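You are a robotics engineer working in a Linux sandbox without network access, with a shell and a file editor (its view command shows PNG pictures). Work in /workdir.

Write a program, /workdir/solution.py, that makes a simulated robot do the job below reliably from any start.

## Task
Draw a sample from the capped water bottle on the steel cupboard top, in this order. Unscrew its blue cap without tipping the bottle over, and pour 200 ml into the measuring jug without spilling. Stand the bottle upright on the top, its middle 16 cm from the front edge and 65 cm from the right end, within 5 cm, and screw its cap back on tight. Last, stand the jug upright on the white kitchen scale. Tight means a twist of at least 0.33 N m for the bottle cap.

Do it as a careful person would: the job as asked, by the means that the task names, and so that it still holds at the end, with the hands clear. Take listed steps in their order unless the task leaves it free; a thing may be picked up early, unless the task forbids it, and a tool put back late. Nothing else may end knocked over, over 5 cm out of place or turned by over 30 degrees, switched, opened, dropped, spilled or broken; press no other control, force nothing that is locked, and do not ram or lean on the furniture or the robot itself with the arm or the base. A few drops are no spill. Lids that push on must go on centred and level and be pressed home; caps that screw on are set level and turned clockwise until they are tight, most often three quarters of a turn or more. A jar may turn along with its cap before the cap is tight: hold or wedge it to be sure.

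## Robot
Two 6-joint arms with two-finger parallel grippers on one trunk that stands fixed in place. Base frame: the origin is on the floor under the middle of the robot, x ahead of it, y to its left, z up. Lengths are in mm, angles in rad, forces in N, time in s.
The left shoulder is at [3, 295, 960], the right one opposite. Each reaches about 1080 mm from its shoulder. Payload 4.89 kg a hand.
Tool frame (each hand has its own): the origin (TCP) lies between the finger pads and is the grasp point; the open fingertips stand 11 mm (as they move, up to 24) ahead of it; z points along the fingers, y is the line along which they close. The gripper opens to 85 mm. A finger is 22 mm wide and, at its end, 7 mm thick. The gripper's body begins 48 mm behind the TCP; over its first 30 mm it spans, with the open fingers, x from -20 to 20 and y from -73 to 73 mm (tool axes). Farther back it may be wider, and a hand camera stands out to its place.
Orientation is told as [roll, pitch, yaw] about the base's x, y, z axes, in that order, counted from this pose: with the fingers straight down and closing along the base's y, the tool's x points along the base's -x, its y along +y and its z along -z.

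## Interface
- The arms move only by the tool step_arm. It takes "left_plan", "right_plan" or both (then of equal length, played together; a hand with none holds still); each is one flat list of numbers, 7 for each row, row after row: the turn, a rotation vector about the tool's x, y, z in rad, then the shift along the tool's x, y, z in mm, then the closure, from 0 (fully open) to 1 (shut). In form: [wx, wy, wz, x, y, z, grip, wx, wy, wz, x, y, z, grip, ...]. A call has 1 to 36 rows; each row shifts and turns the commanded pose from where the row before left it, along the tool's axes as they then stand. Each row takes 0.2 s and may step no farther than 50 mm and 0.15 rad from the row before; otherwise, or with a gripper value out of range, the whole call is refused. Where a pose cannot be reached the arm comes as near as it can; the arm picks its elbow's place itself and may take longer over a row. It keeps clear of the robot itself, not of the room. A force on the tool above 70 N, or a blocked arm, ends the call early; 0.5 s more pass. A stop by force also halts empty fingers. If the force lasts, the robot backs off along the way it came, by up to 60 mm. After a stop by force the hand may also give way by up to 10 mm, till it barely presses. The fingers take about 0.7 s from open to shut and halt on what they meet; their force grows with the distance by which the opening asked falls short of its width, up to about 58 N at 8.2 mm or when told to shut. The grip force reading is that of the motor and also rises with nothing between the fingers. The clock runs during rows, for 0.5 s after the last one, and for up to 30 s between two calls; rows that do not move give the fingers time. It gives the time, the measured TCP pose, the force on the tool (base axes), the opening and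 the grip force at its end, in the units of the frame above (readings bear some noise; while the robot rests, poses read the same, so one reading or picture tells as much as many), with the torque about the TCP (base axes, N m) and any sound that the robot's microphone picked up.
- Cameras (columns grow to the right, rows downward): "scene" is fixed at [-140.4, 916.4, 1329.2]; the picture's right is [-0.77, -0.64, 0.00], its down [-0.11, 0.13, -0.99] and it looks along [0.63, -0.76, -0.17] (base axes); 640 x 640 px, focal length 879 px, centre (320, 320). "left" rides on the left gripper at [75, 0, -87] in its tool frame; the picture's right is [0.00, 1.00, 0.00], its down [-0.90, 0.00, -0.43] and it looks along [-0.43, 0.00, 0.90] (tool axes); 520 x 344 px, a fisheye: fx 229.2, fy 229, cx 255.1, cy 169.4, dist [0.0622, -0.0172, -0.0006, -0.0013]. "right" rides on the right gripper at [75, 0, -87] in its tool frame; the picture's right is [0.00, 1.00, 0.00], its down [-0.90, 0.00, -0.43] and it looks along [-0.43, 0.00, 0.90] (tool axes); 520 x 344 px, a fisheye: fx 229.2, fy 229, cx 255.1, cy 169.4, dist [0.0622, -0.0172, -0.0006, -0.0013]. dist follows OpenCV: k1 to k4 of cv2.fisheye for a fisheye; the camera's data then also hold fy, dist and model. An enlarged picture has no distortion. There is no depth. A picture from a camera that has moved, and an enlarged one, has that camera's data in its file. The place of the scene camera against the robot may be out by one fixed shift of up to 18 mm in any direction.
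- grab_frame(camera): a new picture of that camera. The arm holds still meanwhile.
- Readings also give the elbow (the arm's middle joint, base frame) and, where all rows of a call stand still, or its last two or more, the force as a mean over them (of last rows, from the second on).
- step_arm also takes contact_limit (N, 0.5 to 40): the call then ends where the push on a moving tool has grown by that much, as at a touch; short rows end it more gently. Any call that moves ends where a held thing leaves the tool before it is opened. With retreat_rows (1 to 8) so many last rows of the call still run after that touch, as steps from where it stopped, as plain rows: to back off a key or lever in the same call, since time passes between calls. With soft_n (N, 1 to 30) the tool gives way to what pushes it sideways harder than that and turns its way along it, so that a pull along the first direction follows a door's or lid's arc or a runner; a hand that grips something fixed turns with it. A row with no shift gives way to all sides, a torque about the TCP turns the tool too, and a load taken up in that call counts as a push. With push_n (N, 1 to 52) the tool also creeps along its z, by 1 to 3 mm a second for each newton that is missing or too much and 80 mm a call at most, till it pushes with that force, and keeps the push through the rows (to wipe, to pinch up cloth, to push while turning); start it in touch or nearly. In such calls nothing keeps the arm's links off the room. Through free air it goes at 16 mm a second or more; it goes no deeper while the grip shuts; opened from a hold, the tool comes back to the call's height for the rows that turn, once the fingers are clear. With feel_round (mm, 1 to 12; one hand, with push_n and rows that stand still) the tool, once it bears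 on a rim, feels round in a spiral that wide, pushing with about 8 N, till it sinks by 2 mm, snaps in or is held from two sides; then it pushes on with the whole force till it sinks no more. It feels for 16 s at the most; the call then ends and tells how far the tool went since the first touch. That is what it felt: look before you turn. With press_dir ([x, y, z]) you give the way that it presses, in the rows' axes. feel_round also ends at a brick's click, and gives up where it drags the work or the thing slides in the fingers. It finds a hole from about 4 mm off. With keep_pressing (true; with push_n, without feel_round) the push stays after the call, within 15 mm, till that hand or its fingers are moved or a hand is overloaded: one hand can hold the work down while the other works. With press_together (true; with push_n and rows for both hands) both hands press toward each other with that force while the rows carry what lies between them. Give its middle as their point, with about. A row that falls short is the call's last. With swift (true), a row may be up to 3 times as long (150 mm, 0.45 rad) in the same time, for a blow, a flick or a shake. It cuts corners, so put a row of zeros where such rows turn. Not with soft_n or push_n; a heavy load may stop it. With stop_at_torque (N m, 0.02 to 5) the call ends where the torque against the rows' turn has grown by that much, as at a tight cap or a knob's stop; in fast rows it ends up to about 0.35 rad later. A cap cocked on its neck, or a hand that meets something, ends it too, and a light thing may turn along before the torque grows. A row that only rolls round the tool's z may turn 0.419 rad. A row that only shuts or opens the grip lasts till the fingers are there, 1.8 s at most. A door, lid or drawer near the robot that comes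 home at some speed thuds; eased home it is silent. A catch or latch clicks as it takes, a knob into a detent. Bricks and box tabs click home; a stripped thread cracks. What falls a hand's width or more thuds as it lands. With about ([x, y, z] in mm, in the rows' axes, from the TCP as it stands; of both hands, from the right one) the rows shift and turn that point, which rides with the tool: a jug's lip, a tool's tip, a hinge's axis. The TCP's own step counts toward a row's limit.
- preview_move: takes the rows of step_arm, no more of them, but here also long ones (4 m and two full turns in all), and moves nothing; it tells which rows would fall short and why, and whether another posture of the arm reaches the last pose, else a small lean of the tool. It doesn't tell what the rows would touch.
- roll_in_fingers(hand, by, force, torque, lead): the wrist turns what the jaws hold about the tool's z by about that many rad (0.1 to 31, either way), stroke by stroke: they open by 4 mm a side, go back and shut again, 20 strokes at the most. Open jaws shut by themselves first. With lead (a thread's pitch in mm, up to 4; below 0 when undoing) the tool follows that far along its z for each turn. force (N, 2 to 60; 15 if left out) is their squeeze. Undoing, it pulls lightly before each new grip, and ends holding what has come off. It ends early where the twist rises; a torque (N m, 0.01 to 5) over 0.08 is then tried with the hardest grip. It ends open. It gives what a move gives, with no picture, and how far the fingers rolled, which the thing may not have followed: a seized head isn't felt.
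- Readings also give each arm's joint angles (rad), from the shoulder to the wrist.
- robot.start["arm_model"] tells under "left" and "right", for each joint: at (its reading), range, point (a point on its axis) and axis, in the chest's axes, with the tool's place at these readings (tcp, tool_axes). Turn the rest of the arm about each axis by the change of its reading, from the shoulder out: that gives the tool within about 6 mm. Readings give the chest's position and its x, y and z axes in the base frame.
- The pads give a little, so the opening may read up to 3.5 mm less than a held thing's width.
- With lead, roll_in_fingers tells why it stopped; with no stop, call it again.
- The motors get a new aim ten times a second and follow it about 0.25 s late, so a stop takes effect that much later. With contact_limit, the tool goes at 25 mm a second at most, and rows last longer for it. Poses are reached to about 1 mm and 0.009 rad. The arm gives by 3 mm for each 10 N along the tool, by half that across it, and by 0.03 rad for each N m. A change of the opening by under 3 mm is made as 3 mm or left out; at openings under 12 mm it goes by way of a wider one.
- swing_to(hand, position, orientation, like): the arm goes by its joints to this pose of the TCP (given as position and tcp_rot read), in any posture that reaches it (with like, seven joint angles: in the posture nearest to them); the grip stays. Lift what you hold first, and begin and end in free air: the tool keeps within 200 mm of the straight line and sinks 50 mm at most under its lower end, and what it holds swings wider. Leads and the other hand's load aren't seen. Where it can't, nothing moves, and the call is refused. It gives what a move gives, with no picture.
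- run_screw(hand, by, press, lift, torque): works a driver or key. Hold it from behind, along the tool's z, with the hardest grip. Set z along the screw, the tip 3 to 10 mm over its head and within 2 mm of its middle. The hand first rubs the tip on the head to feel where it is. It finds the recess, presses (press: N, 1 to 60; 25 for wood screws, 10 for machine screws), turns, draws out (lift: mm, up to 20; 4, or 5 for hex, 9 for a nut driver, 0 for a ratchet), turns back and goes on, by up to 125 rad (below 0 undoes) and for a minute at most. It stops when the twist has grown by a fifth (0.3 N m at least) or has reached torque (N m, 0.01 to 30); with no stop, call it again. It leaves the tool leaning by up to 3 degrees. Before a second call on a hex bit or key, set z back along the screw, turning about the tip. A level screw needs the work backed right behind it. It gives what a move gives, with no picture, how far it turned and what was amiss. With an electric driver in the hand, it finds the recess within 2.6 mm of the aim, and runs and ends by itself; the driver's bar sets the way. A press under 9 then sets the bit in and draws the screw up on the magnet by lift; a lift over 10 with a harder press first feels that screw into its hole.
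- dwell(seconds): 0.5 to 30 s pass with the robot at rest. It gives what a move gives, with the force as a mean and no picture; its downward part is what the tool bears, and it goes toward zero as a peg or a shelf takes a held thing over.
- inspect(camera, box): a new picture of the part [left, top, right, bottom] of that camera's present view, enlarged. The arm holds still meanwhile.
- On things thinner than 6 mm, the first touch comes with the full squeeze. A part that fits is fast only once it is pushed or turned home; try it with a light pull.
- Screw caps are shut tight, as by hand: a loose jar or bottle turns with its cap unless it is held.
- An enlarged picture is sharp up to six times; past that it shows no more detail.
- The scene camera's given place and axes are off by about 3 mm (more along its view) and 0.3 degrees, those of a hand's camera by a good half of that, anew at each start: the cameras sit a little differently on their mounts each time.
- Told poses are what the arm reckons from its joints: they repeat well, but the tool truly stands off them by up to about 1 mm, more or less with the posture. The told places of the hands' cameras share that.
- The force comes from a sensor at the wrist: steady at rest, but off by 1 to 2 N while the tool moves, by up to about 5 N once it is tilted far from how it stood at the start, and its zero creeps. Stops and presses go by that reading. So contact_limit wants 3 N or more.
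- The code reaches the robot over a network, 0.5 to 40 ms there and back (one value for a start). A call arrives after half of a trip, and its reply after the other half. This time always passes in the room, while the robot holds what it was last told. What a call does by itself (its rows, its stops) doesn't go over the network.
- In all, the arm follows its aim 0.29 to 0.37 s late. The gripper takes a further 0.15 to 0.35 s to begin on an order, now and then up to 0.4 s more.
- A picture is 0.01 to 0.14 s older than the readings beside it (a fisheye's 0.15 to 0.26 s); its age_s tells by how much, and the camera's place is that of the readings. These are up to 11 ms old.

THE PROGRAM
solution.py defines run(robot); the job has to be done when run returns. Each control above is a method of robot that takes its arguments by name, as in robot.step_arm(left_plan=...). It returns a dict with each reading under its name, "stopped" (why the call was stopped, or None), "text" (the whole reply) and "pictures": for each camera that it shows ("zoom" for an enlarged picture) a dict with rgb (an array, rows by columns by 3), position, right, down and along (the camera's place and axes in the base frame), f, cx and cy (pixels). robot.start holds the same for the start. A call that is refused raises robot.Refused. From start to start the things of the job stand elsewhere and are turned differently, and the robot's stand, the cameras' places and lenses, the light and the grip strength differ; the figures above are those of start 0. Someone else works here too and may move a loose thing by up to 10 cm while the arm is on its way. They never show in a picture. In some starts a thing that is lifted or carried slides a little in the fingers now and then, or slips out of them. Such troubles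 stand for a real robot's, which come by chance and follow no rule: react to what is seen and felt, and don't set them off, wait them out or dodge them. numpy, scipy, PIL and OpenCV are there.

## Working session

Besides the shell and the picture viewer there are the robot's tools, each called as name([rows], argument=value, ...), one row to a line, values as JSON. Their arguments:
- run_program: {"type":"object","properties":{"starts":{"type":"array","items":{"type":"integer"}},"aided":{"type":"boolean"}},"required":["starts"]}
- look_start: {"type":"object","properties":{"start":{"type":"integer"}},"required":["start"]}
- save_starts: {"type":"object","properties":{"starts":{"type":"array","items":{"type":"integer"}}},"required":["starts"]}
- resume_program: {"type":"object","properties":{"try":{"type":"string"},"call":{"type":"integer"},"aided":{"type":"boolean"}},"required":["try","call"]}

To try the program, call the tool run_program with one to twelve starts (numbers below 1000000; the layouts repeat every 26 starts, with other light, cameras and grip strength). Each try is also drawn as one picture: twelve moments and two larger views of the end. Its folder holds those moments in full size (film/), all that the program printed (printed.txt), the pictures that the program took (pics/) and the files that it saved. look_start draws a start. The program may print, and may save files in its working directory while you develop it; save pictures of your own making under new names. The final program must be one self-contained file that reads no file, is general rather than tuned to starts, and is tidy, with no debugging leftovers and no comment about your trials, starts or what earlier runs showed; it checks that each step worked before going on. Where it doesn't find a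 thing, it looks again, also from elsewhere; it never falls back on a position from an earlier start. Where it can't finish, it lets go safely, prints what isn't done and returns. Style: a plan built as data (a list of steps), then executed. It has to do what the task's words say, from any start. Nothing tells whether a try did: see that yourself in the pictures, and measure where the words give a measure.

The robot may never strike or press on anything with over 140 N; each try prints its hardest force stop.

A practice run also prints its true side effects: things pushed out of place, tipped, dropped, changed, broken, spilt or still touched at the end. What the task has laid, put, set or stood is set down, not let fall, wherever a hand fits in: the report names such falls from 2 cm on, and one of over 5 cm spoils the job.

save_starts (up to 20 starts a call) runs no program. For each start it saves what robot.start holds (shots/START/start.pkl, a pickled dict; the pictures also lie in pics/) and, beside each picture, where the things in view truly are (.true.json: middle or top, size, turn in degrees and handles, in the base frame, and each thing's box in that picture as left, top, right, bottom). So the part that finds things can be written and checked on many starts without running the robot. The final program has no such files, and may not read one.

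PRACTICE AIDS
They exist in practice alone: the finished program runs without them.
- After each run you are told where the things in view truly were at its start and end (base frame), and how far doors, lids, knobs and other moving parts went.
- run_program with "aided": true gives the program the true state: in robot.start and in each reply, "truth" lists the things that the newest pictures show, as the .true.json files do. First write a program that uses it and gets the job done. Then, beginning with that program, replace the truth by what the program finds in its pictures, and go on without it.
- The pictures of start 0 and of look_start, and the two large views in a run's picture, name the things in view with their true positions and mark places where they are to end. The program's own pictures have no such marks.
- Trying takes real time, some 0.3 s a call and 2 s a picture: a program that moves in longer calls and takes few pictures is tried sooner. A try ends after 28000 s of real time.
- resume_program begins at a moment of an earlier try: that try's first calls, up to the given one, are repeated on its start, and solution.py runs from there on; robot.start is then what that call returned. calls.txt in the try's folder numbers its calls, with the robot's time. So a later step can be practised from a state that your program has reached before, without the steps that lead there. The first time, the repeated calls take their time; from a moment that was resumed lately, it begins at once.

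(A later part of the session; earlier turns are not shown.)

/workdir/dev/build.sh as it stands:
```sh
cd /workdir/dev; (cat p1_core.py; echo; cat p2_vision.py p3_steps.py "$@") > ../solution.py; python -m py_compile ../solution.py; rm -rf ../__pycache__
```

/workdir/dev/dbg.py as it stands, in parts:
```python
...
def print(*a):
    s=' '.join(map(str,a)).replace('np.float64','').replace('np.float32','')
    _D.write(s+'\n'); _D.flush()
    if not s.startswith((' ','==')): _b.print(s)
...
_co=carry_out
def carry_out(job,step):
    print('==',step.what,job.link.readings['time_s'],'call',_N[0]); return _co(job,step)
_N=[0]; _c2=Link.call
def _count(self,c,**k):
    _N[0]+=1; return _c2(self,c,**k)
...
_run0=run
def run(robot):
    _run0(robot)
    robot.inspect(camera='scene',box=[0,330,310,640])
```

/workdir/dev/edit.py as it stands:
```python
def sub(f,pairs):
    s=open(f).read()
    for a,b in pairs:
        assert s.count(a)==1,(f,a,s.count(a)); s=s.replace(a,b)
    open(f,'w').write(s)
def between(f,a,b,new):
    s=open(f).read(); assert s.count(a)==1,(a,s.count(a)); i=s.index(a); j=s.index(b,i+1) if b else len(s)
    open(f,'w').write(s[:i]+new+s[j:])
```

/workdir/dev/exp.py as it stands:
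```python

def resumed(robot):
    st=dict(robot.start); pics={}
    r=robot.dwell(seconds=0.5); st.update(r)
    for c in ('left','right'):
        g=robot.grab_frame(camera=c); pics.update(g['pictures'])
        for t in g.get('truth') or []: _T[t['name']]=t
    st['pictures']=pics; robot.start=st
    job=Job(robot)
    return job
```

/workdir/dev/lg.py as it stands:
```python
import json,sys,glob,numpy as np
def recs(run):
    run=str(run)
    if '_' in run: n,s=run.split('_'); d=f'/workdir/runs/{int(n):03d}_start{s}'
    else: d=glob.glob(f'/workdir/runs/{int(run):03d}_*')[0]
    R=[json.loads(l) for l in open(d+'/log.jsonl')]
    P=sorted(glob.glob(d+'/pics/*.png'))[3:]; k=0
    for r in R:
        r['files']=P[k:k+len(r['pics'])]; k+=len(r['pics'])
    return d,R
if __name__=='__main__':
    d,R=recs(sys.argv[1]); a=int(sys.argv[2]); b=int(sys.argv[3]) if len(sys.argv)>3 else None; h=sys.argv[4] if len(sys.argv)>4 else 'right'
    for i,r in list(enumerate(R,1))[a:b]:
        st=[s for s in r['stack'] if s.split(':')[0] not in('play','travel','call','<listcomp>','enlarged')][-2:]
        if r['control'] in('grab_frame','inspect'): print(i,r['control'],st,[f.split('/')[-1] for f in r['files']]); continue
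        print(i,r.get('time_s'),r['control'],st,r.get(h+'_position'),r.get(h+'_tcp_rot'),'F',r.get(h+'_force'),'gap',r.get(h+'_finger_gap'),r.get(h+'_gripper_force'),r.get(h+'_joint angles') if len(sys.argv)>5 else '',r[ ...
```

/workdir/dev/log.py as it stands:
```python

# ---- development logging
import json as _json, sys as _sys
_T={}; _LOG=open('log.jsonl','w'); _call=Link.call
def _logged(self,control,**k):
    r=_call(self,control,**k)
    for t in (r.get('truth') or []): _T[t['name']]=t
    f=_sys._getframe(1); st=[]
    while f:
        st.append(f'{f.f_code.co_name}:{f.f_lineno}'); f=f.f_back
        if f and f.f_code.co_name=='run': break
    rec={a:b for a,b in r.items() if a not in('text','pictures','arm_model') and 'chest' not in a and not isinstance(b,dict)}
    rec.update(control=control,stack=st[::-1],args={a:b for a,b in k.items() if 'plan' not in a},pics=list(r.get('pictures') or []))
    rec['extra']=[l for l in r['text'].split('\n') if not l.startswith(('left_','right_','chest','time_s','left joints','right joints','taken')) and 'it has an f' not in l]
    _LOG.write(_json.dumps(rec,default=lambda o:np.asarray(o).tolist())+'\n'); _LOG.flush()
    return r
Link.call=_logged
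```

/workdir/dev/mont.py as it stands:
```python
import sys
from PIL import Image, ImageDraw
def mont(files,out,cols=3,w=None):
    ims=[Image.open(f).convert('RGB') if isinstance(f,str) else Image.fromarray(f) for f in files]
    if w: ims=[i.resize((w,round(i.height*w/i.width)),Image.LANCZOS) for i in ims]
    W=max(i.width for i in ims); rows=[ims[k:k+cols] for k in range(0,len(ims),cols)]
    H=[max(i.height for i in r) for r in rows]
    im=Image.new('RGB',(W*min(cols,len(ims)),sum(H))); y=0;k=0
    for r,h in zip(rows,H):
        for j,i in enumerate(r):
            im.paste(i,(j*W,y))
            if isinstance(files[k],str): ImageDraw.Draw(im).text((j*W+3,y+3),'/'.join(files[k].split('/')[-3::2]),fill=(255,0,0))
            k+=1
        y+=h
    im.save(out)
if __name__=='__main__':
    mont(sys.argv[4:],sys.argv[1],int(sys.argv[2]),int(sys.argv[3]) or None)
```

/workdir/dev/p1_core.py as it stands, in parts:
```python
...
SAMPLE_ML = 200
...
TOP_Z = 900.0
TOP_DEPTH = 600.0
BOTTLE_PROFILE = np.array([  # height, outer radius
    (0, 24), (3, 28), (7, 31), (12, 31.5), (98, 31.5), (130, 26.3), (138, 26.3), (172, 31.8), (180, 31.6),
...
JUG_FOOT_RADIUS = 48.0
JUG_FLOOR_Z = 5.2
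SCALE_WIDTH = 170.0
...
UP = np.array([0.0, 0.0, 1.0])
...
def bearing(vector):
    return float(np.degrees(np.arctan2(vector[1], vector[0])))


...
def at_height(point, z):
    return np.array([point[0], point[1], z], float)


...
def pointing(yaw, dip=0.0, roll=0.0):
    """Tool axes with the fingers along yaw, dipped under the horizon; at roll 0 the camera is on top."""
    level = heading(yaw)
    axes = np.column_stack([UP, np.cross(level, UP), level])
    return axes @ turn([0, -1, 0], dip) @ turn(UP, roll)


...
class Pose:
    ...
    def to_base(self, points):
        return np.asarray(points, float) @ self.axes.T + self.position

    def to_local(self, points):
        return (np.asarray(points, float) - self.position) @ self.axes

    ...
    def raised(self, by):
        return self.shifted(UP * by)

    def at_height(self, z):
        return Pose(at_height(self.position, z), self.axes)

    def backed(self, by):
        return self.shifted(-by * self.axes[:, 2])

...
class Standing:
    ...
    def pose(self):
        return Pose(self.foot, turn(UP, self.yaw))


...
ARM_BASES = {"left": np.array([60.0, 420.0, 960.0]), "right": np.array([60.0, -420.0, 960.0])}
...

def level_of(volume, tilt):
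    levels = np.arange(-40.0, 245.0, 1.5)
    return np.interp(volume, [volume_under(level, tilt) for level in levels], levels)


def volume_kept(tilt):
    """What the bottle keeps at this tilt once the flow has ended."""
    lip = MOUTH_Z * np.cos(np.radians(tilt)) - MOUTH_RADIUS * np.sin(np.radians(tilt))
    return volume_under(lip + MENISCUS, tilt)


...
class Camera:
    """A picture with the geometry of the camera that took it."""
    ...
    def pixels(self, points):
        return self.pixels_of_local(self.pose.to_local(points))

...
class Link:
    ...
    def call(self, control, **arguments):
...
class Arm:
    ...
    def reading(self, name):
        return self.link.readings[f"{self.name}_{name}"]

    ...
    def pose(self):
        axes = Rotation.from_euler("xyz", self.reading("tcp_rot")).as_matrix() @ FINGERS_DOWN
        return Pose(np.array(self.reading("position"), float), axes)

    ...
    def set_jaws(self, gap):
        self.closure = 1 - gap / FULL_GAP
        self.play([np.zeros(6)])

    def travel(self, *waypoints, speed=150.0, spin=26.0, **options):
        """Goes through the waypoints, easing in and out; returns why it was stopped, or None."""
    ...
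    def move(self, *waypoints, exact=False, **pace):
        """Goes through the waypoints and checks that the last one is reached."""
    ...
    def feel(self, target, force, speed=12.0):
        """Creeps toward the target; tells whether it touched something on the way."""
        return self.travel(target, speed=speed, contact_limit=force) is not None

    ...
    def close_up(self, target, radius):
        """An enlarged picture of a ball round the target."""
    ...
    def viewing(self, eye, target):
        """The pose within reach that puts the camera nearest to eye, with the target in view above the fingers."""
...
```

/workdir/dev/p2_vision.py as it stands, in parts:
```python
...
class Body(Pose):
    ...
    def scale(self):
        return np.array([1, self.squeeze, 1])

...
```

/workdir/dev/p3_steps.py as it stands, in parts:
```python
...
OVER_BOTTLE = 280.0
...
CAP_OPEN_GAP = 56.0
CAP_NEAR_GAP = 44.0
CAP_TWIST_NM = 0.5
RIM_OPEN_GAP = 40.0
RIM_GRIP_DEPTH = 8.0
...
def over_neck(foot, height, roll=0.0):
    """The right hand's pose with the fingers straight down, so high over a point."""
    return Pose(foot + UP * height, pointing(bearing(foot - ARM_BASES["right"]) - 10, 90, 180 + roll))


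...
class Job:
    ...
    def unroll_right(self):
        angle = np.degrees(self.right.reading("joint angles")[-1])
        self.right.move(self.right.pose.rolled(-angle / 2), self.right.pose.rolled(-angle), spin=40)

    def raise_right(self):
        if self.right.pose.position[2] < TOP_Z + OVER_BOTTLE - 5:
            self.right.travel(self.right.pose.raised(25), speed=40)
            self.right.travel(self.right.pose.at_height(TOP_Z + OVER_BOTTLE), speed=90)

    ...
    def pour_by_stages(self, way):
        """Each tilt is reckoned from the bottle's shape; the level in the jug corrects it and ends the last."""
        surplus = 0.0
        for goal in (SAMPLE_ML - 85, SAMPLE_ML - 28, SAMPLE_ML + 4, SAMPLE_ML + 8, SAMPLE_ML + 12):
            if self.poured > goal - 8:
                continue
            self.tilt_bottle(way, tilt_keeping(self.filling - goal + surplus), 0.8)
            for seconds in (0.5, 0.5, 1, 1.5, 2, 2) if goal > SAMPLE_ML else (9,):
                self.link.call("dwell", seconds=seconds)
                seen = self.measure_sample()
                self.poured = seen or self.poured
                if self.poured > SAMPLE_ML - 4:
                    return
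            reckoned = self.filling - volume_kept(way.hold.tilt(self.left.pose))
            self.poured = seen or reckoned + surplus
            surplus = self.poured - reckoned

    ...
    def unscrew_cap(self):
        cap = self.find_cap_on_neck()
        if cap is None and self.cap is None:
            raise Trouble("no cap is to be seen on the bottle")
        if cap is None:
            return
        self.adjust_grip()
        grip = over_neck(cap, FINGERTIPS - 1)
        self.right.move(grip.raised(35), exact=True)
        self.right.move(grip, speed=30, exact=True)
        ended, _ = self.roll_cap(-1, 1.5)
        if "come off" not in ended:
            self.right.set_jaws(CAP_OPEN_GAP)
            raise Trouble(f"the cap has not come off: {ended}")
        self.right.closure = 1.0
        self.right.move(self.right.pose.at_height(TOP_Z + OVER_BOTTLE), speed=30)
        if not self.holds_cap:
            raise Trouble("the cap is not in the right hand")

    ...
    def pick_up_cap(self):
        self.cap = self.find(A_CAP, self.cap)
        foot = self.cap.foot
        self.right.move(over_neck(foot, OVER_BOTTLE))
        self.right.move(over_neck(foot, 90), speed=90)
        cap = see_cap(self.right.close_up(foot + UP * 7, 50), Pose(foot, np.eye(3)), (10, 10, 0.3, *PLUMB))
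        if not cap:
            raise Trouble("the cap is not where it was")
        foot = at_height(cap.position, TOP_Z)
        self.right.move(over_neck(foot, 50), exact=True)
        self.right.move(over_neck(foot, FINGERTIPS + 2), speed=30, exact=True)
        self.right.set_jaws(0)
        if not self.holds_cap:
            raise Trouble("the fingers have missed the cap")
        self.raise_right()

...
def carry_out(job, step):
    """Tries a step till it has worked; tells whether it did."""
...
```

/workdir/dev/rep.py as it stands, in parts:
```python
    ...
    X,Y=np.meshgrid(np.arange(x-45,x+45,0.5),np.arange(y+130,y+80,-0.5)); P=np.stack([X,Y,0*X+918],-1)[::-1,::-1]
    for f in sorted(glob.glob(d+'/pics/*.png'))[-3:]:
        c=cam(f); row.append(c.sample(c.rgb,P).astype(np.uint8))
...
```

View /tmp/a.png

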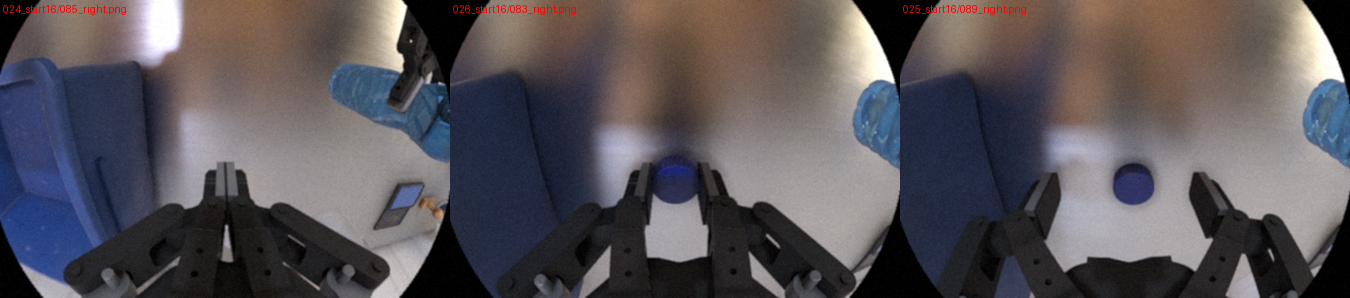

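```bash
cd /workdir/dev; cat > /tmp/e.py <<'EOF'
import sys; sys.path.insert(0,'/workdir/dev')
from edit import *
sub('p3_steps.py',[
("CAP_NEAR_GAP = 44.0\n","CAP_NEAR_GAP = 44.0\nCAP_GRIP_GAP = 26.0\n"),
("        self.right.closure = 1.0\n","        self.right.set_jaws(CAP_GRIP_GAP)\n"),
("        self.right.set_jaws(0)\n        if not self.holds_cap:","        self.right.set_jaws(CAP_GRIP_GAP)\n        if not self.holds_cap:"),
("if self.poured > SAMPLE_ML - 4:","if self.poured > SAMPLE_ML - 6:"),
])
sub('p1_core.py',[("JUG_FLOOR_Z = 5.2","JUG_FLOOR_Z = 4.8"),("TOP_DEPTH = 600.0\n","")])
between('p1_core.py',"def level_of","def volume_kept","")
sub('dbg.py',[("    _run0(robot)\n    robot.inspect(camera='scene',box=[0,330,310,640])\n","""    _run0(robot)
    j=_J[0]
    if j.scale:
        u,v=np.clip(Camera(robot.start['pictures']['scene']).pixels(j.scale.pose.to_base([0,104,18])),60,580)
        robot.inspect(camera='scene',box=[int(u-60),int(v-60),int(u+60),int(v+60)])
"""),("def carry_out(job,step):\n","_J=[0]\ndef carry_out(job,step):\n    _J[0]=job\n")])
EOF
python /tmp/e.py; sh build.sh log.py dbg.py; python chk.py | tail -3
```

```text
undefined []
unused []
long [636, 668, 1525, 1526, 1527, 1549, 1553, 1554, 1560]
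```

run_program(starts=[15,19,23,24,25,28,29,30,32,33,34,36])

```text
start 15: the program ran to its end; ended at 388 s after 163 calls; force stops 0; side effects: none; picture: runs/027_start15/film.png
truly, at the start (base frame, mm): capped water bottle middle [741.0, -145.0, 1017.0], turned 72.0 degrees; measuring jug middle [943.0, -21.0, 972.0], turned -38.0 degrees; packing cupboard top top [842.0, -150.0, 900.0], turned -90.0 degrees; kitchen scale pan top [665.0, 144.0, 918.0], turned -180.0 degrees
truly, at the end (base frame, mm): capped water bottle middle [702.0, -197.0, 1017.0], turned 75.0 degrees; measuring jug middle [681.0, 139.0, 990.0], turned -29.0 degrees; packing cupboard top top [842.0, -150.0, 900.0], turned -90.0 degrees; kitchen scale pan top [665.0, 144.0, 918.0], turned -180.0 degrees; kitchen scale tare button middle [610.0, 248.0, 919.0], slid to -0.0 (shut 0.0, open 2.0); kitchen scale middle [665.0, 162.0, 909.0], turned -180.0 degrees; bottle cap middle [702.0, -197.0, 1130.0], turned 63.0 degrees; sponge middle [688.0, 450.0, 916.0]
truly, parts that move: kitchen scale tare button slides from 0 (shut) to 2 (open) mm: -0 at the start, -0 to -0 on the way, -0 at the end; descaler spray trigger turns from 0 (shut) to 20 (open) degrees: -0 at the start, -0 to -0 on the way, -0 at the end
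The jug holds 207 ml.
The cap bears 0.62 N m.
The job is done.

start 19: the program ran to its end; ended at 407 s after 168 calls; force stops 0; side effects: none; picture: runs/027_start19/film.png
truly, at the start (base frame, mm): capped water bottle middle [700.0, -30.0, 1017.0], turned 180.0 degrees; measuring jug middle [856.0, 34.0, 972.0], turned -117.0 degrees; packing cupboard top top [842.0, -50.0, 900.0], turned -90.0 degrees; kitchen scale pan top [665.0, 244.0, 918.0], turned 180.0 degrees; bottle cap middle [700.0, -30.0, 1130.0], turned 180.0 degrees
truly, at the end (base frame, mm): capped water bottle middle [701.0, -99.0, 1017.0], turned 157.0 degrees; measuring jug middle [651.0, 244.0, 990.0], turned -171.0 degrees; packing cupboard top top [842.0, -50.0, 900.0], turned -90.0 degrees; kitchen scale pan top [665.0, 244.0, 918.0], turned 180.0 degrees; kitchen scale middle [665.0, 262.0, 909.0], turned 180.0 degrees; kitchen scale tare button middle [610.0, 348.0, 919.0], slid to -0.0 (shut 0.0, open 2.0); bottle cap middle [701.0, -99.0, 1130.0], turned 158.0 degrees
truly, parts that move: kitchen scale tare button slides from 0 (shut) to 2 (open) mm: -0 at the start, -0 to -0 on the way, -0 at the end
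The jug holds 203 ml.
The cap bears 0.62 N m.
The job is done.

start 23: the program ran to its end; ended at 386 s after 168 calls; force stops 0; side effects: none; picture: runs/027_start23/film.png
truly, at the start (base frame, mm): capped water bottle middle [703.0, -100.0, 1017.0], turned -109.0 degrees; measuring jug middle [897.0, 12.0, 972.0], turned 70.0 degrees; packing cupboard top top [842.0, -100.0, 900.0], turned -90.0 degrees; kitchen scale pan top [665.0, 194.0, 918.0], turned 180.0 degrees; bottle cap middle [703.0, -100.0, 1130.0], turned -109.0 degrees; kitchen scale tare button middle [610.0, 298.0, 919.0], slid to -0.0 (shut 0.0, open 2.0)
truly, at the end (base frame, mm): capped water bottle middle [705.0, -152.0, 1017.0], turned -103.0 degrees; measuring jug middle [681.0, 200.0, 990.0], turned 27.0 degrees; packing cupboard top top [842.0, -100.0, 900.0], turned -90.0 degrees; kitchen scale pan top [665.0, 194.0, 918.0], turned 180.0 degrees; kitchen scale tare button middle [610.0, 298.0, 919.0], slid to -0.0 (shut 0.0, open 2.0); kitchen scale middle [665.0, 212.0, 909.0], turned 180.0 degrees; bottle cap middle [705.0, -152.0, 1130.0], turned -118.0 degrees; sponge middle [688.0, 500.0, 916.0]
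truly, parts that move: kitchen scale tare button slides from 0 (shut) to 2 (open) mm: -0 at the start, -0 to -0 on the way, -0 at the end
The jug holds 206 ml.
The cap bears 0.61 N m.
The job is done.

start 24: the program ran to its end; ended at 398 s after 171 calls; force stops 0; side effects: none; picture: runs/027_start24/film.png
truly, at the start (base frame, mm): capped water bottle middle [717.0, -79.0, 1017.0], turned 141.0 degrees; measuring jug middle [901.0, 33.0, 972.0], turned -98.0 degrees; packing cupboard top top [842.0, -100.0, 900.0], turned -90.0 degrees; kitchen scale pan top [665.0, 194.0, 918.0], turned 180.0 degrees; bottle cap middle [717.0, -79.0, 1130.0], turned 141.0 degrees
truly, at the end (base frame, mm): capped water bottle middle [708.0, -156.0, 1017.0], turned 149.0 degrees; measuring jug middle [679.0, 174.0, 990.0], turned -72.0 degrees; packing cupboard top top [842.0, -100.0, 900.0], turned -90.0 degrees; kitchen scale pan top [665.0, 194.0, 918.0], turned 180.0 degrees; kitchen scale tare button middle [610.0, 298.0, 919.0], slid to -0.0 (shut 0.0, open 2.0); kitchen scale middle [665.0, 212.0, 909.0], turned 180.0 degrees; bottle cap middle [708.0, -156.0, 1130.0], turned 138.0 degrees; sponge middle [688.0, 500.0, 916.0]
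truly, parts that move: kitchen scale tare button slides from 0 (shut) to 2 (open) mm: -0 at the start, -0 to -0 on the way, -0 at the end; descaler spray trigger turns from 0 (shut) to 20 (open) degrees: -0 at the start, -0 to -0 on the way, -0 at the end
The jug holds 202 ml.
The cap bears 0.64 N m.
The job is done.

start 25: the program ran to its end; ended at 405 s after 170 calls; force stops 0; side effects: none; picture: runs/027_start25/film.png
truly, at the start (base frame, mm): capped water bottle middle [694.0, -115.0, 1017.0], turned -149.0 degrees; measuring jug middle [932.0, -6.0, 972.0], turned 11.0 degrees; packing cupboard top top [842.0, -150.0, 900.0], turned -90.0 degrees; kitchen scale pan top [665.0, 144.0, 918.0], turned 180.0 degrees; bottle cap middle [694.0, -115.0, 1130.0], turned -149.0 degrees; kitchen scale tare button middle [610.0, 248.0, 919.0], slid to -0.0 (shut 0.0, open 2.0)
truly, at the end (base frame, mm): capped water bottle middle [708.0, -201.0, 1017.0], turned -138.0 degrees; measuring jug middle [681.0, 147.0, 990.0], turned 18.0 degrees; packing cupboard top top [842.0, -150.0, 900.0], turned -90.0 degrees; kitchen scale pan top [665.0, 144.0, 918.0], turned 180.0 degrees; kitchen scale tare button middle [610.0, 248.0, 919.0], slid to -0.0 (shut 0.0, open 2.0); kitchen scale middle [665.0, 162.0, 909.0], turned 180.0 degrees; bottle cap middle [708.0, -201.0, 1130.0], turned -148.0 degrees; sponge middle [688.0, 450.0, 916.0]
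truly, parts that move: kitchen scale tare button slides from 0 (shut) to 2 (open) mm: -0 at the start, -0 to -0 on the way, -0 at the end; descaler spray trigger turns from 0 (shut) to 20 (open) degrees: -0 at the start, -0 to -0 on the way, -0 at the end
The jug holds 209 ml.
The cap bears 0.63 N m.
The job is done.

start 28: the program ran to its end; ended at 402 s after 167 calls; force stops 0; side effects: none; picture: runs/027_start28/film.png
truly, at the start (base frame, mm): capped water bottle middle [685.0, -37.0, 1017.0], turned 52.0 degrees; measuring jug middle [860.0, 21.0, 972.0], turned 18.0 degrees; packing cupboard top top [842.0, -50.0, 900.0], turned -90.0 degrees; kitchen scale pan top [665.0, 244.0, 918.0], turned -180.0 degrees; bottle cap middle [685.0, -37.0, 1130.0], turned 52.0 degrees
truly, at the end (base frame, mm): capped water bottle middle [707.0, -107.0, 1017.0], turned 40.0 degrees; measuring jug middle [687.0, 256.0, 990.0], turned 30.0 degrees; packing cupboard top top [842.0, -50.0, 900.0], turned -90.0 degrees; kitchen scale pan top [665.0, 244.0, 918.0], turned -180.0 degrees; kitchen scale middle [665.0, 262.0, 909.0], turned -180.0 degrees; kitchen scale tare button middle [610.0, 348.0, 919.0], slid to -0.0 (shut 0.0, open 2.0); bottle cap middle [707.0, -107.0, 1130.0], turned 36.0 degrees
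truly, parts that move: kitchen scale tare button slides from 0 (shut) to 2 (open) mm: -0 at the start, -0 to -0 on the way, -0 at the end; descaler spray trigger turns from 0 (shut) to 20 (open) degrees: -0 at the start, -0 to -0 on the way, -0 at the end
The jug holds 195 ml.
The cap bears 0.69 N m.
The job is done.

start 29: the program ran to its end; ended at 399 s after 172 calls; force stops 0; side effects: none; picture: runs/027_start29/film.png
truly, at the start (base frame, mm): capped water bottle middle [713.0, -94.0, 1017.0], turned 28.0 degrees; measuring jug middle [894.0, 23.0, 972.0], turned 99.0 degrees; kitchen scale pan top [665.0, 194.0, 918.0], turned 180.0 degrees; kitchen scale tare button middle [610.0, 298.0, 919.0], slid to -0.0 (shut 0.0, open 2.0); bottle cap middle [713.0, -94.0, 1130.0], turned 28.0 degrees; kitchen scale middle [665.0, 212.0, 909.0], turned 180.0 degrees
truly, at the end (base frame, mm): capped water bottle middle [705.0, -148.0, 1017.0], turned 12.0 degrees; measuring jug middle [664.0, 208.0, 990.0], turned 132.0 degrees; packing cupboard top top [842.0, -100.0, 900.0], turned -90.0 degrees; kitchen scale pan top [665.0, 194.0, 918.0], turned -180.0 degrees; kitchen scale tare button middle [610.0, 298.0, 919.0], slid to -0.0 (shut 0.0, open 2.0); kitchen scale middle [665.0, 212.0, 909.0], turned -180.0 degrees; bottle cap middle [705.0, -148.0, 1130.0], turned 10.0 degrees; sponge middle [688.0, 500.0, 916.0]
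truly, parts that move: kitchen scale tare button slides from 0 (shut) to 2 (open) mm: -0 at the start, -0 to -0 on the way, -0 at the end; descaler spray trigger turns from 0 (shut) to 20 (open) degrees: -0 at the start, -0 to -0 on the way, -0 at the end
The jug holds 201 ml.
The cap bears 0.72 N m.
The job is done.

start 30: the program ran to its end; ended at 384 s after 168 calls; force stops 0; side effects: none; picture: runs/027_start30/film.png
truly, at the start (base frame, mm): capped water bottle middle [696.0, -94.0, 1017.0], turned 64.0 degrees; measuring jug middle [861.0, -14.0, 972.0], turned -14.0 degrees; packing cupboard top top [842.0, -100.0, 900.0], turned -90.0 degrees; kitchen scale pan top [665.0, 194.0, 918.0], turned 180.0 degrees; bottle cap middle [696.0, -94.0, 1130.0], turned 64.0 degrees
truly, at the end (base frame, mm): capped water bottle middle [708.0, -152.0, 1017.0], turned 78.0 degrees; measuring jug middle [683.0, 194.0, 990.0], turned -6.0 degrees; packing cupboard top top [842.0, -100.0, 900.0], turned -90.0 degrees; kitchen scale pan top [665.0, 194.0, 918.0], turned 180.0 degrees; kitchen scale tare button middle [610.0, 298.0, 919.0], slid to -0.0 (shut 0.0, open 2.0); kitchen scale middle [665.0, 212.0, 909.0], turned 180.0 degrees; bottle cap middle [708.0, -152.0, 1130.0], turned 62.0 degrees; sponge middle [688.0, 500.0, 916.0]
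truly, parts that move: kitchen scale tare button slides from 0 (shut) to 2 (open) mm: -0 at the start, -0 to -0 on the way, -0 at the end
The jug holds 201 ml.
The cap bears 0.56 N m.
The job is done.

start 32: the program ran to its end; ended at 401 s after 175 calls; force stops 0; side effects: none; picture: runs/027_start32/film.png
truly, at the start (base frame, mm): capped water bottle middle [732.0, -70.0, 1017.0], turned 45.0 degrees; measuring jug middle [982.0, 50.0, 972.0], turned 5.0 degrees; packing cupboard top top [842.0, -100.0, 900.0], turned -90.0 degrees; kitchen scale pan top [665.0, 194.0, 918.0], turned 180.0 degrees; bottle cap middle [732.0, -70.0, 1130.0], turned 45.0 degrees
truly, at the end (base frame, mm): capped water bottle middle [708.0, -154.0, 1017.0], turned 41.0 degrees; measuring jug middle [682.0, 198.0, 990.0], turned 13.0 degrees; packing cupboard top top [842.0, -100.0, 900.0], turned -90.0 degrees; kitchen scale pan top [665.0, 194.0, 918.0], turned 180.0 degrees; kitchen scale tare button middle [610.0, 298.0, 919.0], slid to -0.0 (shut 0.0, open 2.0); kitchen scale middle [665.0, 212.0, 909.0], turned 180.0 degrees; sponge middle [688.0, 500.0, 916.0]
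truly, parts that move: kitchen scale tare button slides from 0 (shut) to 2 (open) mm: -0 at the start, -0 to -0 on the way, -0 at the end; descaler spray trigger turns from 0 (shut) to 20 (open) degrees: -0 at the start, -0 to -0 on the way, -0 at the end
The jug holds 200 ml.
The cap bears 0.64 N m.
The job is done.

start 33: the program ran to its end; ended at 393 s after 165 calls; force stops 0; side effects: none; picture: runs/027_start33/film.png
truly, at the start (base frame, mm): capped water bottle middle [745.0, -124.0, 1017.0], turned 144.0 degrees; measuring jug middle [927.0, -58.0, 972.0], turned 75.0 degrees; packing cupboard top top [842.0, -150.0, 900.0], turned -90.0 degrees; kitchen scale pan top [665.0, 144.0, 918.0], turned 180.0 degrees
truly, at the end (base frame, mm): capped water bottle middle [704.0, -199.0, 1017.0], turned 149.0 degrees; measuring jug middle [667.0, 147.0, 990.0], turned 118.0 degrees; packing cupboard top top [842.0, -150.0, 900.0], turned -90.0 degrees; kitchen scale pan top [665.0, 144.0, 918.0], turned 180.0 degrees; kitchen scale tare button middle [610.0, 248.0, 919.0], slid to -0.0 (shut 0.0, open 2.0); kitchen scale middle [665.0, 162.0, 909.0], turned 180.0 degrees; bottle cap middle [704.0, -199.0, 1130.0], turned 135.0 degrees; sponge middle [688.0, 450.0, 916.0]
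truly, parts that move: kitchen scale tare button slides from 0 (shut) to 2 (open) mm: -0 at the start, -0 to -0 on the way, -0 at the end
The jug holds 204 ml.
The cap bears 0.71 N m.
The job is done.

start 34: the program ran to its end; ended at 389 s after 163 calls; force stops 0; side effects: none; picture: runs/027_start34/film.png
truly, at the start (base frame, mm): capped water bottle middle [718.0, -115.0, 1017.0], turned -15.0 degrees; measuring jug middle [886.0, -66.0, 972.0], turned -115.0 degrees; packing cupboard top top [842.0, -150.0, 900.0], turned -90.0 degrees; kitchen scale pan top [665.0, 144.0, 918.0], turned -180.0 degrees; bottle cap middle [718.0, -115.0, 1130.0], turned -15.0 degrees; kitchen scale tare button middle [610.0, 248.0, 919.0], slid to -0.0 (shut 0.0, open 2.0); kitchen scale middle [665.0, 162.0, 909.0], turned -180.0 degrees
truly, at the end (base frame, mm): capped water bottle middle [703.0, -205.0, 1017.0], turned -31.0 degrees; measuring jug middle [672.0, 129.0, 990.0], turned -63.0 degrees; packing cupboard top top [842.0, -150.0, 900.0], turned -90.0 degrees; kitchen scale pan top [665.0, 144.0, 918.0], turned 180.0 degrees; kitchen scale tare button middle [610.0, 248.0, 919.0], slid to -0.0 (shut 0.0, open 2.0); kitchen scale middle [665.0, 162.0, 909.0], turned 180.0 degrees; bottle cap middle [703.0, -205.0, 1130.0], turned -32.0 degrees; sponge middle [688.0, 450.0, 916.0]
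truly, parts that move: kitchen scale tare button slides from 0 (shut) to 2 (open) mm: -0 at the start, -0 to -0 on the way, -0 at the end
The jug holds 202 ml.
The cap bears 0.59 N m.
The job is done.

start 36: the program ran to its end; ended at 387 s after 170 calls; force stops 0; side effects: none; picture: runs/027_start36/film.png
truly, at the start (base frame, mm): capped water bottle middle [700.0, -30.0, 1017.0], turned -180.0 degrees; measuring jug middle [872.0, 24.0, 972.0], turned 23.0 degrees; packing cupboard top top [842.0, -50.0, 900.0], turned -90.0 degrees; kitchen scale pan top [665.0, 244.0, 918.0], turned 180.0 degrees; bottle cap middle [700.0, -30.0, 1130.0], turned -180.0 degrees; kitchen scale tare button middle [610.0, 348.0, 919.0], slid to -0.0 (shut 0.0, open 2.0); kitchen scale middle [665.0, 262.0, 909.0], turned 180.0 degrees
truly, at the end (base frame, mm): capped water bottle middle [708.0, -104.0, 1017.0], turned -175.0 degrees; measuring jug middle [679.0, 251.0, 990.0], turned 19.0 degrees; packing cupboard top top [842.0, -50.0, 900.0], turned -90.0 degrees; kitchen scale pan top [665.0, 244.0, 918.0], turned -180.0 degrees; kitchen scale middle [665.0, 262.0, 909.0], turned -180.0 degrees; kitchen scale tare button middle [610.0, 348.0, 919.0], slid to -0.0 (shut 0.0, open 2.0); bottle cap middle [708.0, -104.0, 1130.0], turned 168.0 degrees
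truly, parts that move: kitchen scale tare button slides from 0 (shut) to 2 (open) mm: -0 at the start, -0 to -0 on the way, -0 at the end
The jug holds 204 ml.
The cap bears 0.62 N m.
The job is done.
```

```bash
cd /workdir/dev; sed -i "s/for f in sorted(glob.glob(d+'\/pics\/\*.png'))\[-3:\]:/for f in sorted(glob.glob(d+'\/pics\/*.png'))[-3::2]:/" rep.py; python rep.py 27
```

```text
027_start15 V0 464 125.9/118 158.1/158 171.4/203 182.9/203 191.5/203 203.1/203 207.0/-104
027_start19 V0 386 103.4/116 160.0/177 167.6/221 192.5/221 199.2/221 203.1/-182
027_start23 V0 501 98.8/116 159.0/194 189.6/242 198.3/242 206.0/-68
027_start24 V0 471 112.8/109 164.7/164 177.1/203 191.5/205 201.2/205 202.1/-98
027_start25 V0 429 98.8/111 163.8/185 176.2/226 179.1/226 202.1/226 208.9/-139
027_start28 V0 531 119.3/114 168.5/164 184.8/199 188.6/199 192.5/199 187.7/199 198.3/199 195.4/-37
027_start29 V0 429 100.6/107 174.3/185 195.4/216 201.2/-140
027_start30 V0 537 137.2/119 160.9/149 174.3/194 180.0/194 197.3/194 201.2/-32
027_start32 V0 450 106.2/106 159.0/168 170.4/207 172.4/207 182.9/207 185.8/207 187.7/207 200.2/207 200.2/-118
027_start33 V0 439 109.0/111 165.7/170 185.8/208 189.6/208 206.0/208 204.1/-130
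027_start34 V0 498 95.0/110 165.7/181 181.9/224 196.3/224 202.1/-71
027_start36 V0 466 117.5/119 181.0/179 187.7/201 185.8/201 193.5/201 198.3/201 204.1/-102
```

View /tmp/a.png

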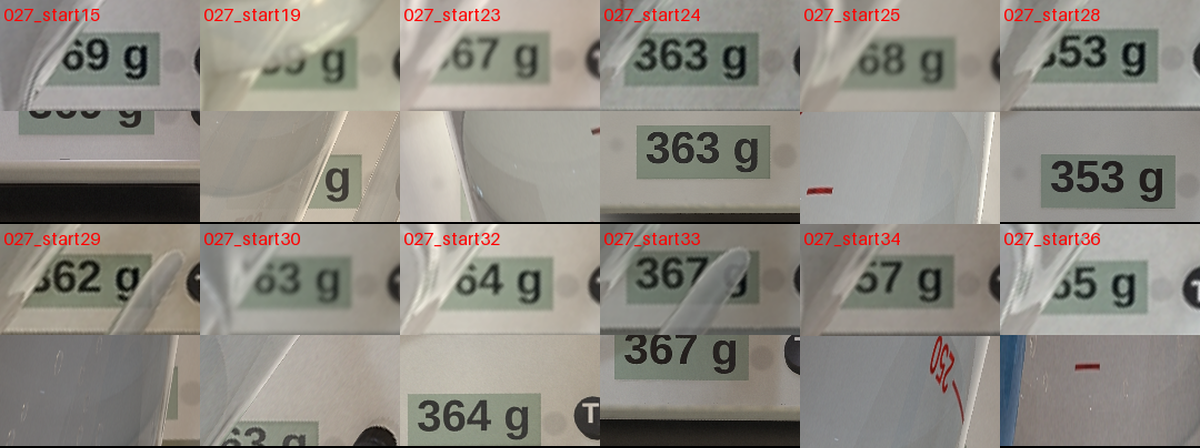

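```bash
cd /workdir/dev; cat > mv.py <<'EOF'
import sys,glob,re,numpy as np
for n in sys.argv[1:]:
  for d in sorted(glob.glob(f'/workdir/runs/{int(n):03d}_*'),key=lambda d:int(d.split('start')[-1])):
    T=open(d+'/dbg.txt').read()
    out=[]
    for name in ('jug','scale','bottle','cap'):
        P=[(round(float(a)),round(float(b))) for a,b in re.findall(r"find \('%s', \[([-\d.]+), ([-\d.]+)"%name,T)]
        Q=[p for i,p in enumerate(P) if i==0 or np.hypot(p[0]-P[i-1][0],p[1]-P[i-1][1])>8]
        out.append(f'{name} {Q}')
    H=re.findall(r"measure_hold \(\[([-\d., ]+)\], \[([-\d., ]+)\], [\d.]+, ([\d.]+)",T)
    print(d.split('/')[-1],*out,'| hold x',[round(float(h[0].split(',')[0])) for h in H],'tilt',[round(float(h[1].split(',')[1])) for h in H],'F',min(float(h[2]) for h in H))
EOF
python mv.py 23 27
```

```text
023_start1 jug [(834, -78), (667, 194)] scale [(658, 191)] bottle [(706, -92), (701, -146)] cap [(767, -254)] | hold x [1, 1, 2, 2, 2, 0] tilt [1, 2, -1, -1, -2, 1] F 27.5
023_start5 jug [(971, -16), (670, 152)] scale [(662, 145)] bottle [(724, -128), (705, -194)] cap [(781, -308)] | hold x [0, 0, 0, -1, 0, 0] tilt [0, 1, 1, 0, 1, 1] F 32.5
023_start9 jug [(796, 69), (661, 195)] scale [(657, 190)] bottle [(679, -70), (699, -148)] cap [(784, -256)] | hold x [3, 3, 4, 5, 3, 3] tilt [0, 1, 2, 0, 1, 0] F 28.2
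023_start11 jug [(967, 37), (664, 187)] scale [(659, 194)] bottle [(711, -61), (700, -144)] cap [(782, -251)] | hold x [1, 1, 1, 0, 1, 0] tilt [0, 0, 1, 1, 1, 1] F 31.7
023_start14 jug [(973, -20), (668, 197)] scale [(662, 192)] bottle [(739, -66), (701, -148)] cap [(782, -252)] | hold x [2, 3, 2, 2, 1, 1] tilt [0, -1, -3, -3, -5, 1] F 28.1
023_start17 jug [(906, -22), (664, 191)] scale [(664, 195)] bottle [(758, -67), (705, -149)] cap [(786, -256)] | hold x [1, 1, 1, 1, -4, -4, -4, 1, 1] tilt [0, 0, -3, 0, -5, -5, -5, -5, 0] F 24.0
023_start18 jug [(800, 69), (677, 196)] scale [(664, 191)] bottle [(749, -80), (702, -152)] cap [(783, -260)] | hold x [-1, -1, -1, 0, 0, -1, -1, 0, 0] tilt [0, 0, 0, 0, 0, 2, 1, 1, 1] F 25.7
023_start21 jug [(952, 23), (719, 194)] scale [(712, 190)] bottle [(733, -98), (758, -155)] cap [(813, -257)] | hold x [2, 3, 2, 2, 3, 3] tilt [0, 1, 2, 0, 1, 1] F 23.3
027_start15 jug [(932, -9), (669, 147)] scale [(664, 148)] bottle [(740, -144), (702, -195)] cap [(780, -312)] | hold x [2, 2, 3, 3, 2, 2] tilt [0, 1, 2, 1, 1, 1] F 23.5
027_start19 jug [(864, 50), (666, 249)] scale [(664, 248)] bottle [(700, -29), (701, -97)] cap [(787, -205)] | hold x [-1, 0, 0, 1, 0, -1] tilt [1, 1, 1, 1, 1, 0] F 26.8
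027_start23 jug [(891, -2), (670, 195)] scale [(664, 191)] bottle [(702, -103), (704, -151)] cap [(783, -258)] | hold x [1, 1, 2, 2, 1, 0] tilt [1, 1, 1, 0, 1, 1] F 27.3
027_start24 jug [(905, 49), (674, 189)] scale [(665, 193)] bottle [(718, -81), (707, -155)] cap [(781, -269)] | hold x [3, 4, 3, 3, 3, 3] tilt [1, 1, -3, -4, -3, 1] F 23.5
027_start25 jug [(918, -6), (668, 144)] scale [(663, 145)] bottle [(694, -115), (709, -200)] cap [(784, -306)] | hold x [2, 2, 2, 1, 2, 2] tilt [0, 1, 1, 0, -3, 1] F 25.0
027_start28 jug [(850, 19), (680, 250)] scale [(670, 247)] bottle [(687, -37), (710, -107)] cap [(794, -216)] | hold x [0, 0, 0, -1, 0, 0] tilt [1, 1, 1, 1, 1, 1] F 28.7
027_start29 jug [(897, 12), (674, 202)] scale [(662, 196)] bottle [(712, -94), (706, -144)] cap [(783, -250)] | hold x [5, 5, 5, 5, 5, 4] tilt [0, 0, 1, 0, 0, 0] F 23.3
027_start30 jug [(846, -9), (670, 198)] scale [(662, 191)] bottle [(696, -96), (708, -150)] cap [(785, -256)] | hold x [1, 2, 1, 1, 2, 1] tilt [0, 1, 2, 2, 1, 1] F 24.9
027_start32 jug [(968, 49), (670, 195)] scale [(663, 193)] bottle [(730, -71), (708, -153)] cap [(780, -262)] | hold x [-1, -1, -2, -3, -1, -1] tilt [1, 1, 2, 1, 1, 1] F 30.8
027_start33 jug [(923, -72), (672, 134)] scale [(659, 144)] bottle [(740, -125), (701, -198)] cap [(777, -308)] | hold x [1, 2, 2, 2, 1, 0] tilt [1, 1, -1, -2, -2, 1] F 29.4
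027_start34 jug [(892, -52), (668, 145)] scale [(662, 142)] bottle [(717, -115), (703, -204)] cap [(786, -314)] | hold x [3, 3, 3, 3, 3, 3] tilt [0, 0, 1, 1, 1, 1] F 24.4
027_start36 jug [(859, 19), (670, 249)] scale [(663, 245)] bottle [(699, -29), (709, -102)] cap [(786, -202)] | hold x [2, 3, 2, 2, 4, 3] tilt [0, 0, 1, 1, -1, 1] F 26.0
```

View /workdir/runs/027_start32/film.png

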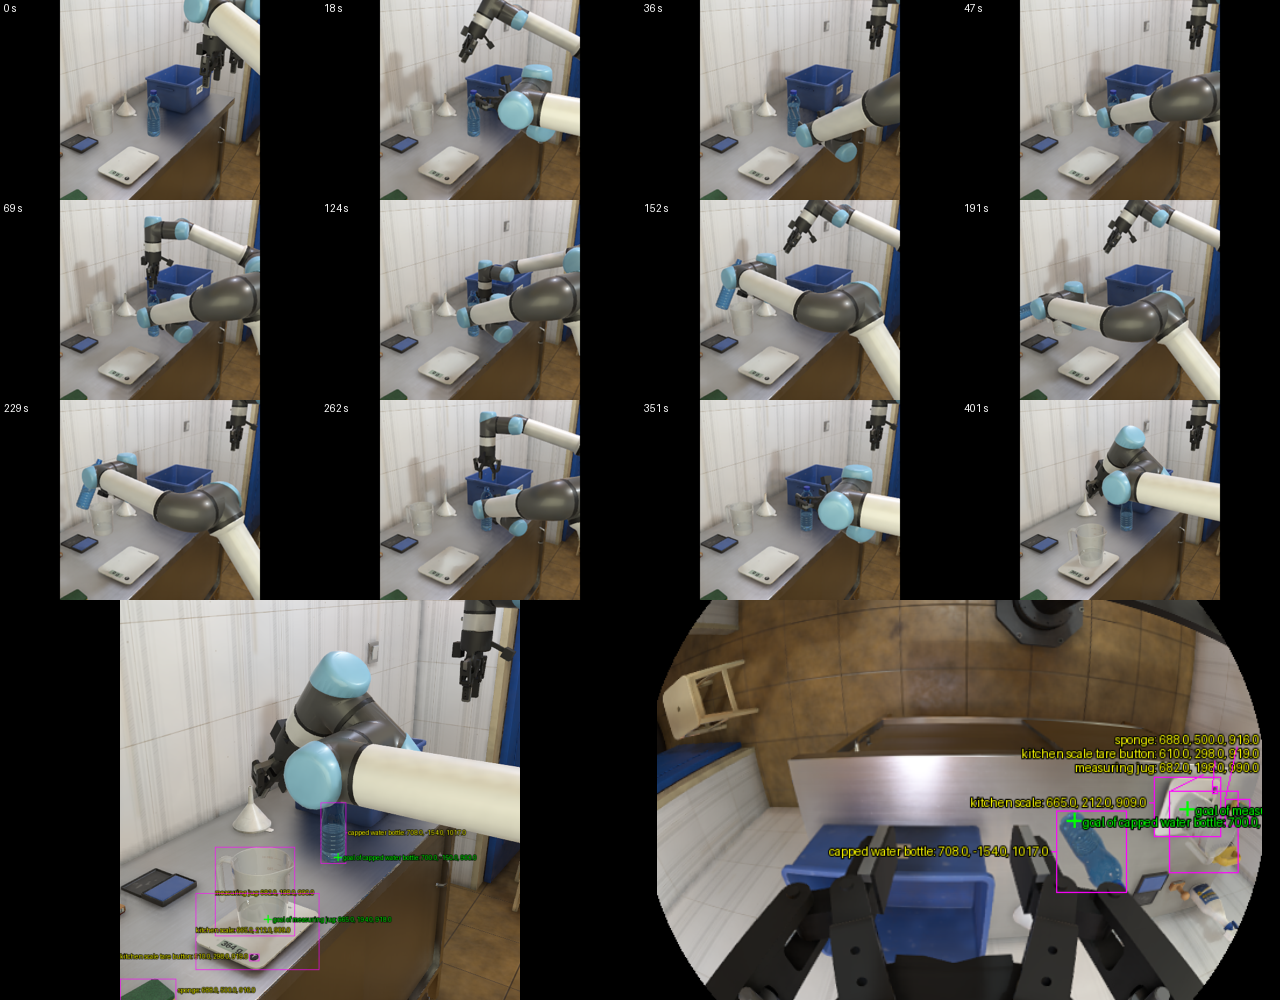

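```bash
cd /workdir/dev; grep -n "==" ../runs/027_start15/dbg.txt; python lg.py 27_15 46 62 right | cut -c1-220
```

```text
1:== find the things on the top 0.0 call 0
10:== take hold of the bottle 16.9 call 14
32:== bring the bottle within the right hand's reach 39.4 call 29
33:== unscrew the cap 39.4 call 29
38:== lay the cap aside 105.9 call 41
40:== pour 200 ml into the jug 126.5 call 50
68:== stand the bottle on its place 213.1 call 84
74:== set the cap on the bottle 232.7 call 96
82:== screw the cap tight 275.9 call 118
86:== let go of the bottle 325.3 call 128
92:== take hold of the jug 344.6 call 137
100:== stand the jug on the scale 362.5 call 148
106:== clear the hands 383.0 call 159
47 122.3 step_arm ['move:401', '_count:1568'] [783.3, -307.5, 983.2] [-0.002, 0.0, -0.023] F [-0.1, 0.5, -0.6] gap 56.0 0.1  []
48 inspect ['close_up:438', '_count:1568'] ['061_zoom.png']
49 123.8 step_arm ['raise_right:1010', '_count:1568'] [783.0, -307.2, 1007.8] [-0.002, 0.0, -0.023] F [-0.6, 0.4, -0.4] gap 56.0 0.1  []
50 126.5 step_arm ['raise_right:1011', '_count:1568'] [783.6, -307.1, 1180.1] [-0.002, 0.0, -0.023] F [0.2, 0.6, -0.3] gap 56.0 0.1  []
51 129.3 step_arm ['look_from:951', '_count:1568'] [755.0, -169.7, 1329.7] [0.002, -0.592, 0.736] F [1.1, 0.3, 0.1] gap 56.0 0.0  []
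52 inspect ['close_up:438', '_count:1568'] ['066_zoom.png']
53 132.7 step_arm ['move:401', '_count:1568'] [470.6, -431.1, 1319.5] [0.004, -0.002, 0.004] F [1.1, 0.3, 0.0] gap 56.0 0.2  []
54 133.9 step_arm ['move:401', '_count:1568'] [470.7, -431.0, 1319.4] [0.004, -0.002, 0.006] F [1.1, 0.8, 0.0] gap 56.0 0.0  []
55 grab_frame ['picture:429', '_count:1568'] ['070_left.png']
56 137.1 step_arm ['move:401', '_count:1568'] [470.7, -431.0, 1319.4] [0.004, -0.002, 0.006] F [0.9, 0.6, 0.1] gap 56.0 0.1  []
57 141.1 step_arm ['move:401', '_count:1568'] [470.7, -430.9, 1319.4] [0.002, -0.002, 0.006] F [0.9, 0.5, -0.4] gap 56.0 0.1  []
58 grab_frame ['picture:429', '_count:1568'] ['074_left.png']
59 144.5 step_arm ['look_from:951', '_count:1568'] [755.6, -170.8, 1329.2] [0.003, -0.592, 0.731] F [0.5, 0.7, -0.1] gap 56.0 0.1  []
60 inspect ['close_up:438', '_count:1568'] ['076_zoom.png']
61 147.6 step_arm ['move:401', '_count:1568'] [755.6, -171.2, 1329.2] [0.003, -0.592, 0.731] F [0.4, 0.7, 0.1] gap 56.0 0.0  []
62 150.3 step_arm ['move:401', '_count:1568'] [755.6, -171.1, 1329.2] [0.003, -0.592, 0.731] F [0.5, 0.7, -0.3] gap 56.0 0.0  []
```

```bash
cd /workdir/dev; cat > x4.py <<'EOF'

def cap_grasp(middle,yaw,dip):
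    axes=pointing(yaw,dip,180)
    return Pose(middle-axes@[11*max(np.cos(np.radians(dip)),0),0,19],axes)
def truth_cap(job):
    r=job.link.call('grab_frame',camera='right')
    t=[t for t in r['truth'] if t['name']=='bottle cap']
    return t[0] if t else None
def views(job,tag):
    job.raise_right(); job.unroll_right()
    t=None
    for eye in ((-130,0,450),(-260,-235,460)):
        job.right.travel(job.right.viewing(np.array([780,-300,900])+eye,np.array([780.,-300,900])))
        t=truth_cap(job) or t
        job.right.close_up(np.array(t['centre'],float),25)
    print(tag,t)
    return t
def pick(job,t,yaw,dip):
    g=cap_grasp(np.array(t['centre'],float),yaw,dip)
    job.right.move(over_neck(at_height(g.position,TOP_Z),OVER_BOTTLE-20))
    job.right.move(g.backed(120).at_height(TOP_Z+OVER_BOTTLE-20),spin=40)
    job.right.move(g.backed(120),g.backed(70),speed=90)
    job.right.close_up(np.array(t['centre'],float),40)
    job.right.move(g.backed(25),exact=True)
    print('touch',job.right.feel(g,5,speed=20))
    job.right.set_jaws(CAP_GRIP_GAP)
    print('grip',job.right.gap,job.right.grip_force,job.right.reading('force'))
    job.right.move(g.raised(25),speed=40)
    job.right.move(g.backed(120),g.backed(120).at_height(TOP_Z+OVER_BOTTLE-20),speed=90)
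    return g
def lay(job,spot,g,t,dip):
    yaw=bearing(spot-ARM_BASES['right'])-10
    axes=pointing(yaw+180*(dip>90),dip,180)
    down=Pose(spot+UP*15-axes@g.to_local(np.array(t['centre'],float)),axes)
    job.right.move(over_neck(spot,OVER_BOTTLE-20),spin=40)
    job.right.move(over_neck(spot,OVER_BOTTLE-20,175*(dip>90)),spin=40)
    job.right.move(down.at_height(TOP_Z+OVER_BOTTLE-20),speed=80)
    job.right.move(down.raised(14),speed=80)
    print('down',job.right.feel(down.raised(-16),4),job.right.pose.position-down.position,job.right.reading('joint angles'))
    job.right.set_jaws(CAP_OPEN_GAP)
    job.right.move(down.raised(60),speed=60)
    job.raise_right()
    job.right.move(over_neck(spot,OVER_BOTTLE-20,175*(dip>90)),spin=40)
def run(robot):
    job=resumed(robot); spot=np.array([770,-300,900.])
    t=views(job,'upright')
    g=pick(job,t,0,50); lay(job,spot,g,t,140)
    t=views(job,'edge')
    g=pick(job,t,180,90); lay(job,spot,g,t,140)
    t=views(job,'upside down')
    g=pick(job,t,0,50); lay(job,spot,g,t,140)
    t=views(job,'edge')
    g=pick(job,t,180,90); lay(job,spot,g,t,140)
    t=views(job,'upright')
EOF
sh build.sh log.py dbg.py exp.py x4.py; python chk.py | tail -3
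```

```text
undefined []
unused []
long [636, 668, 1525, 1526, 1527, 1549, 1553, 1554, 1560, 1625]
```

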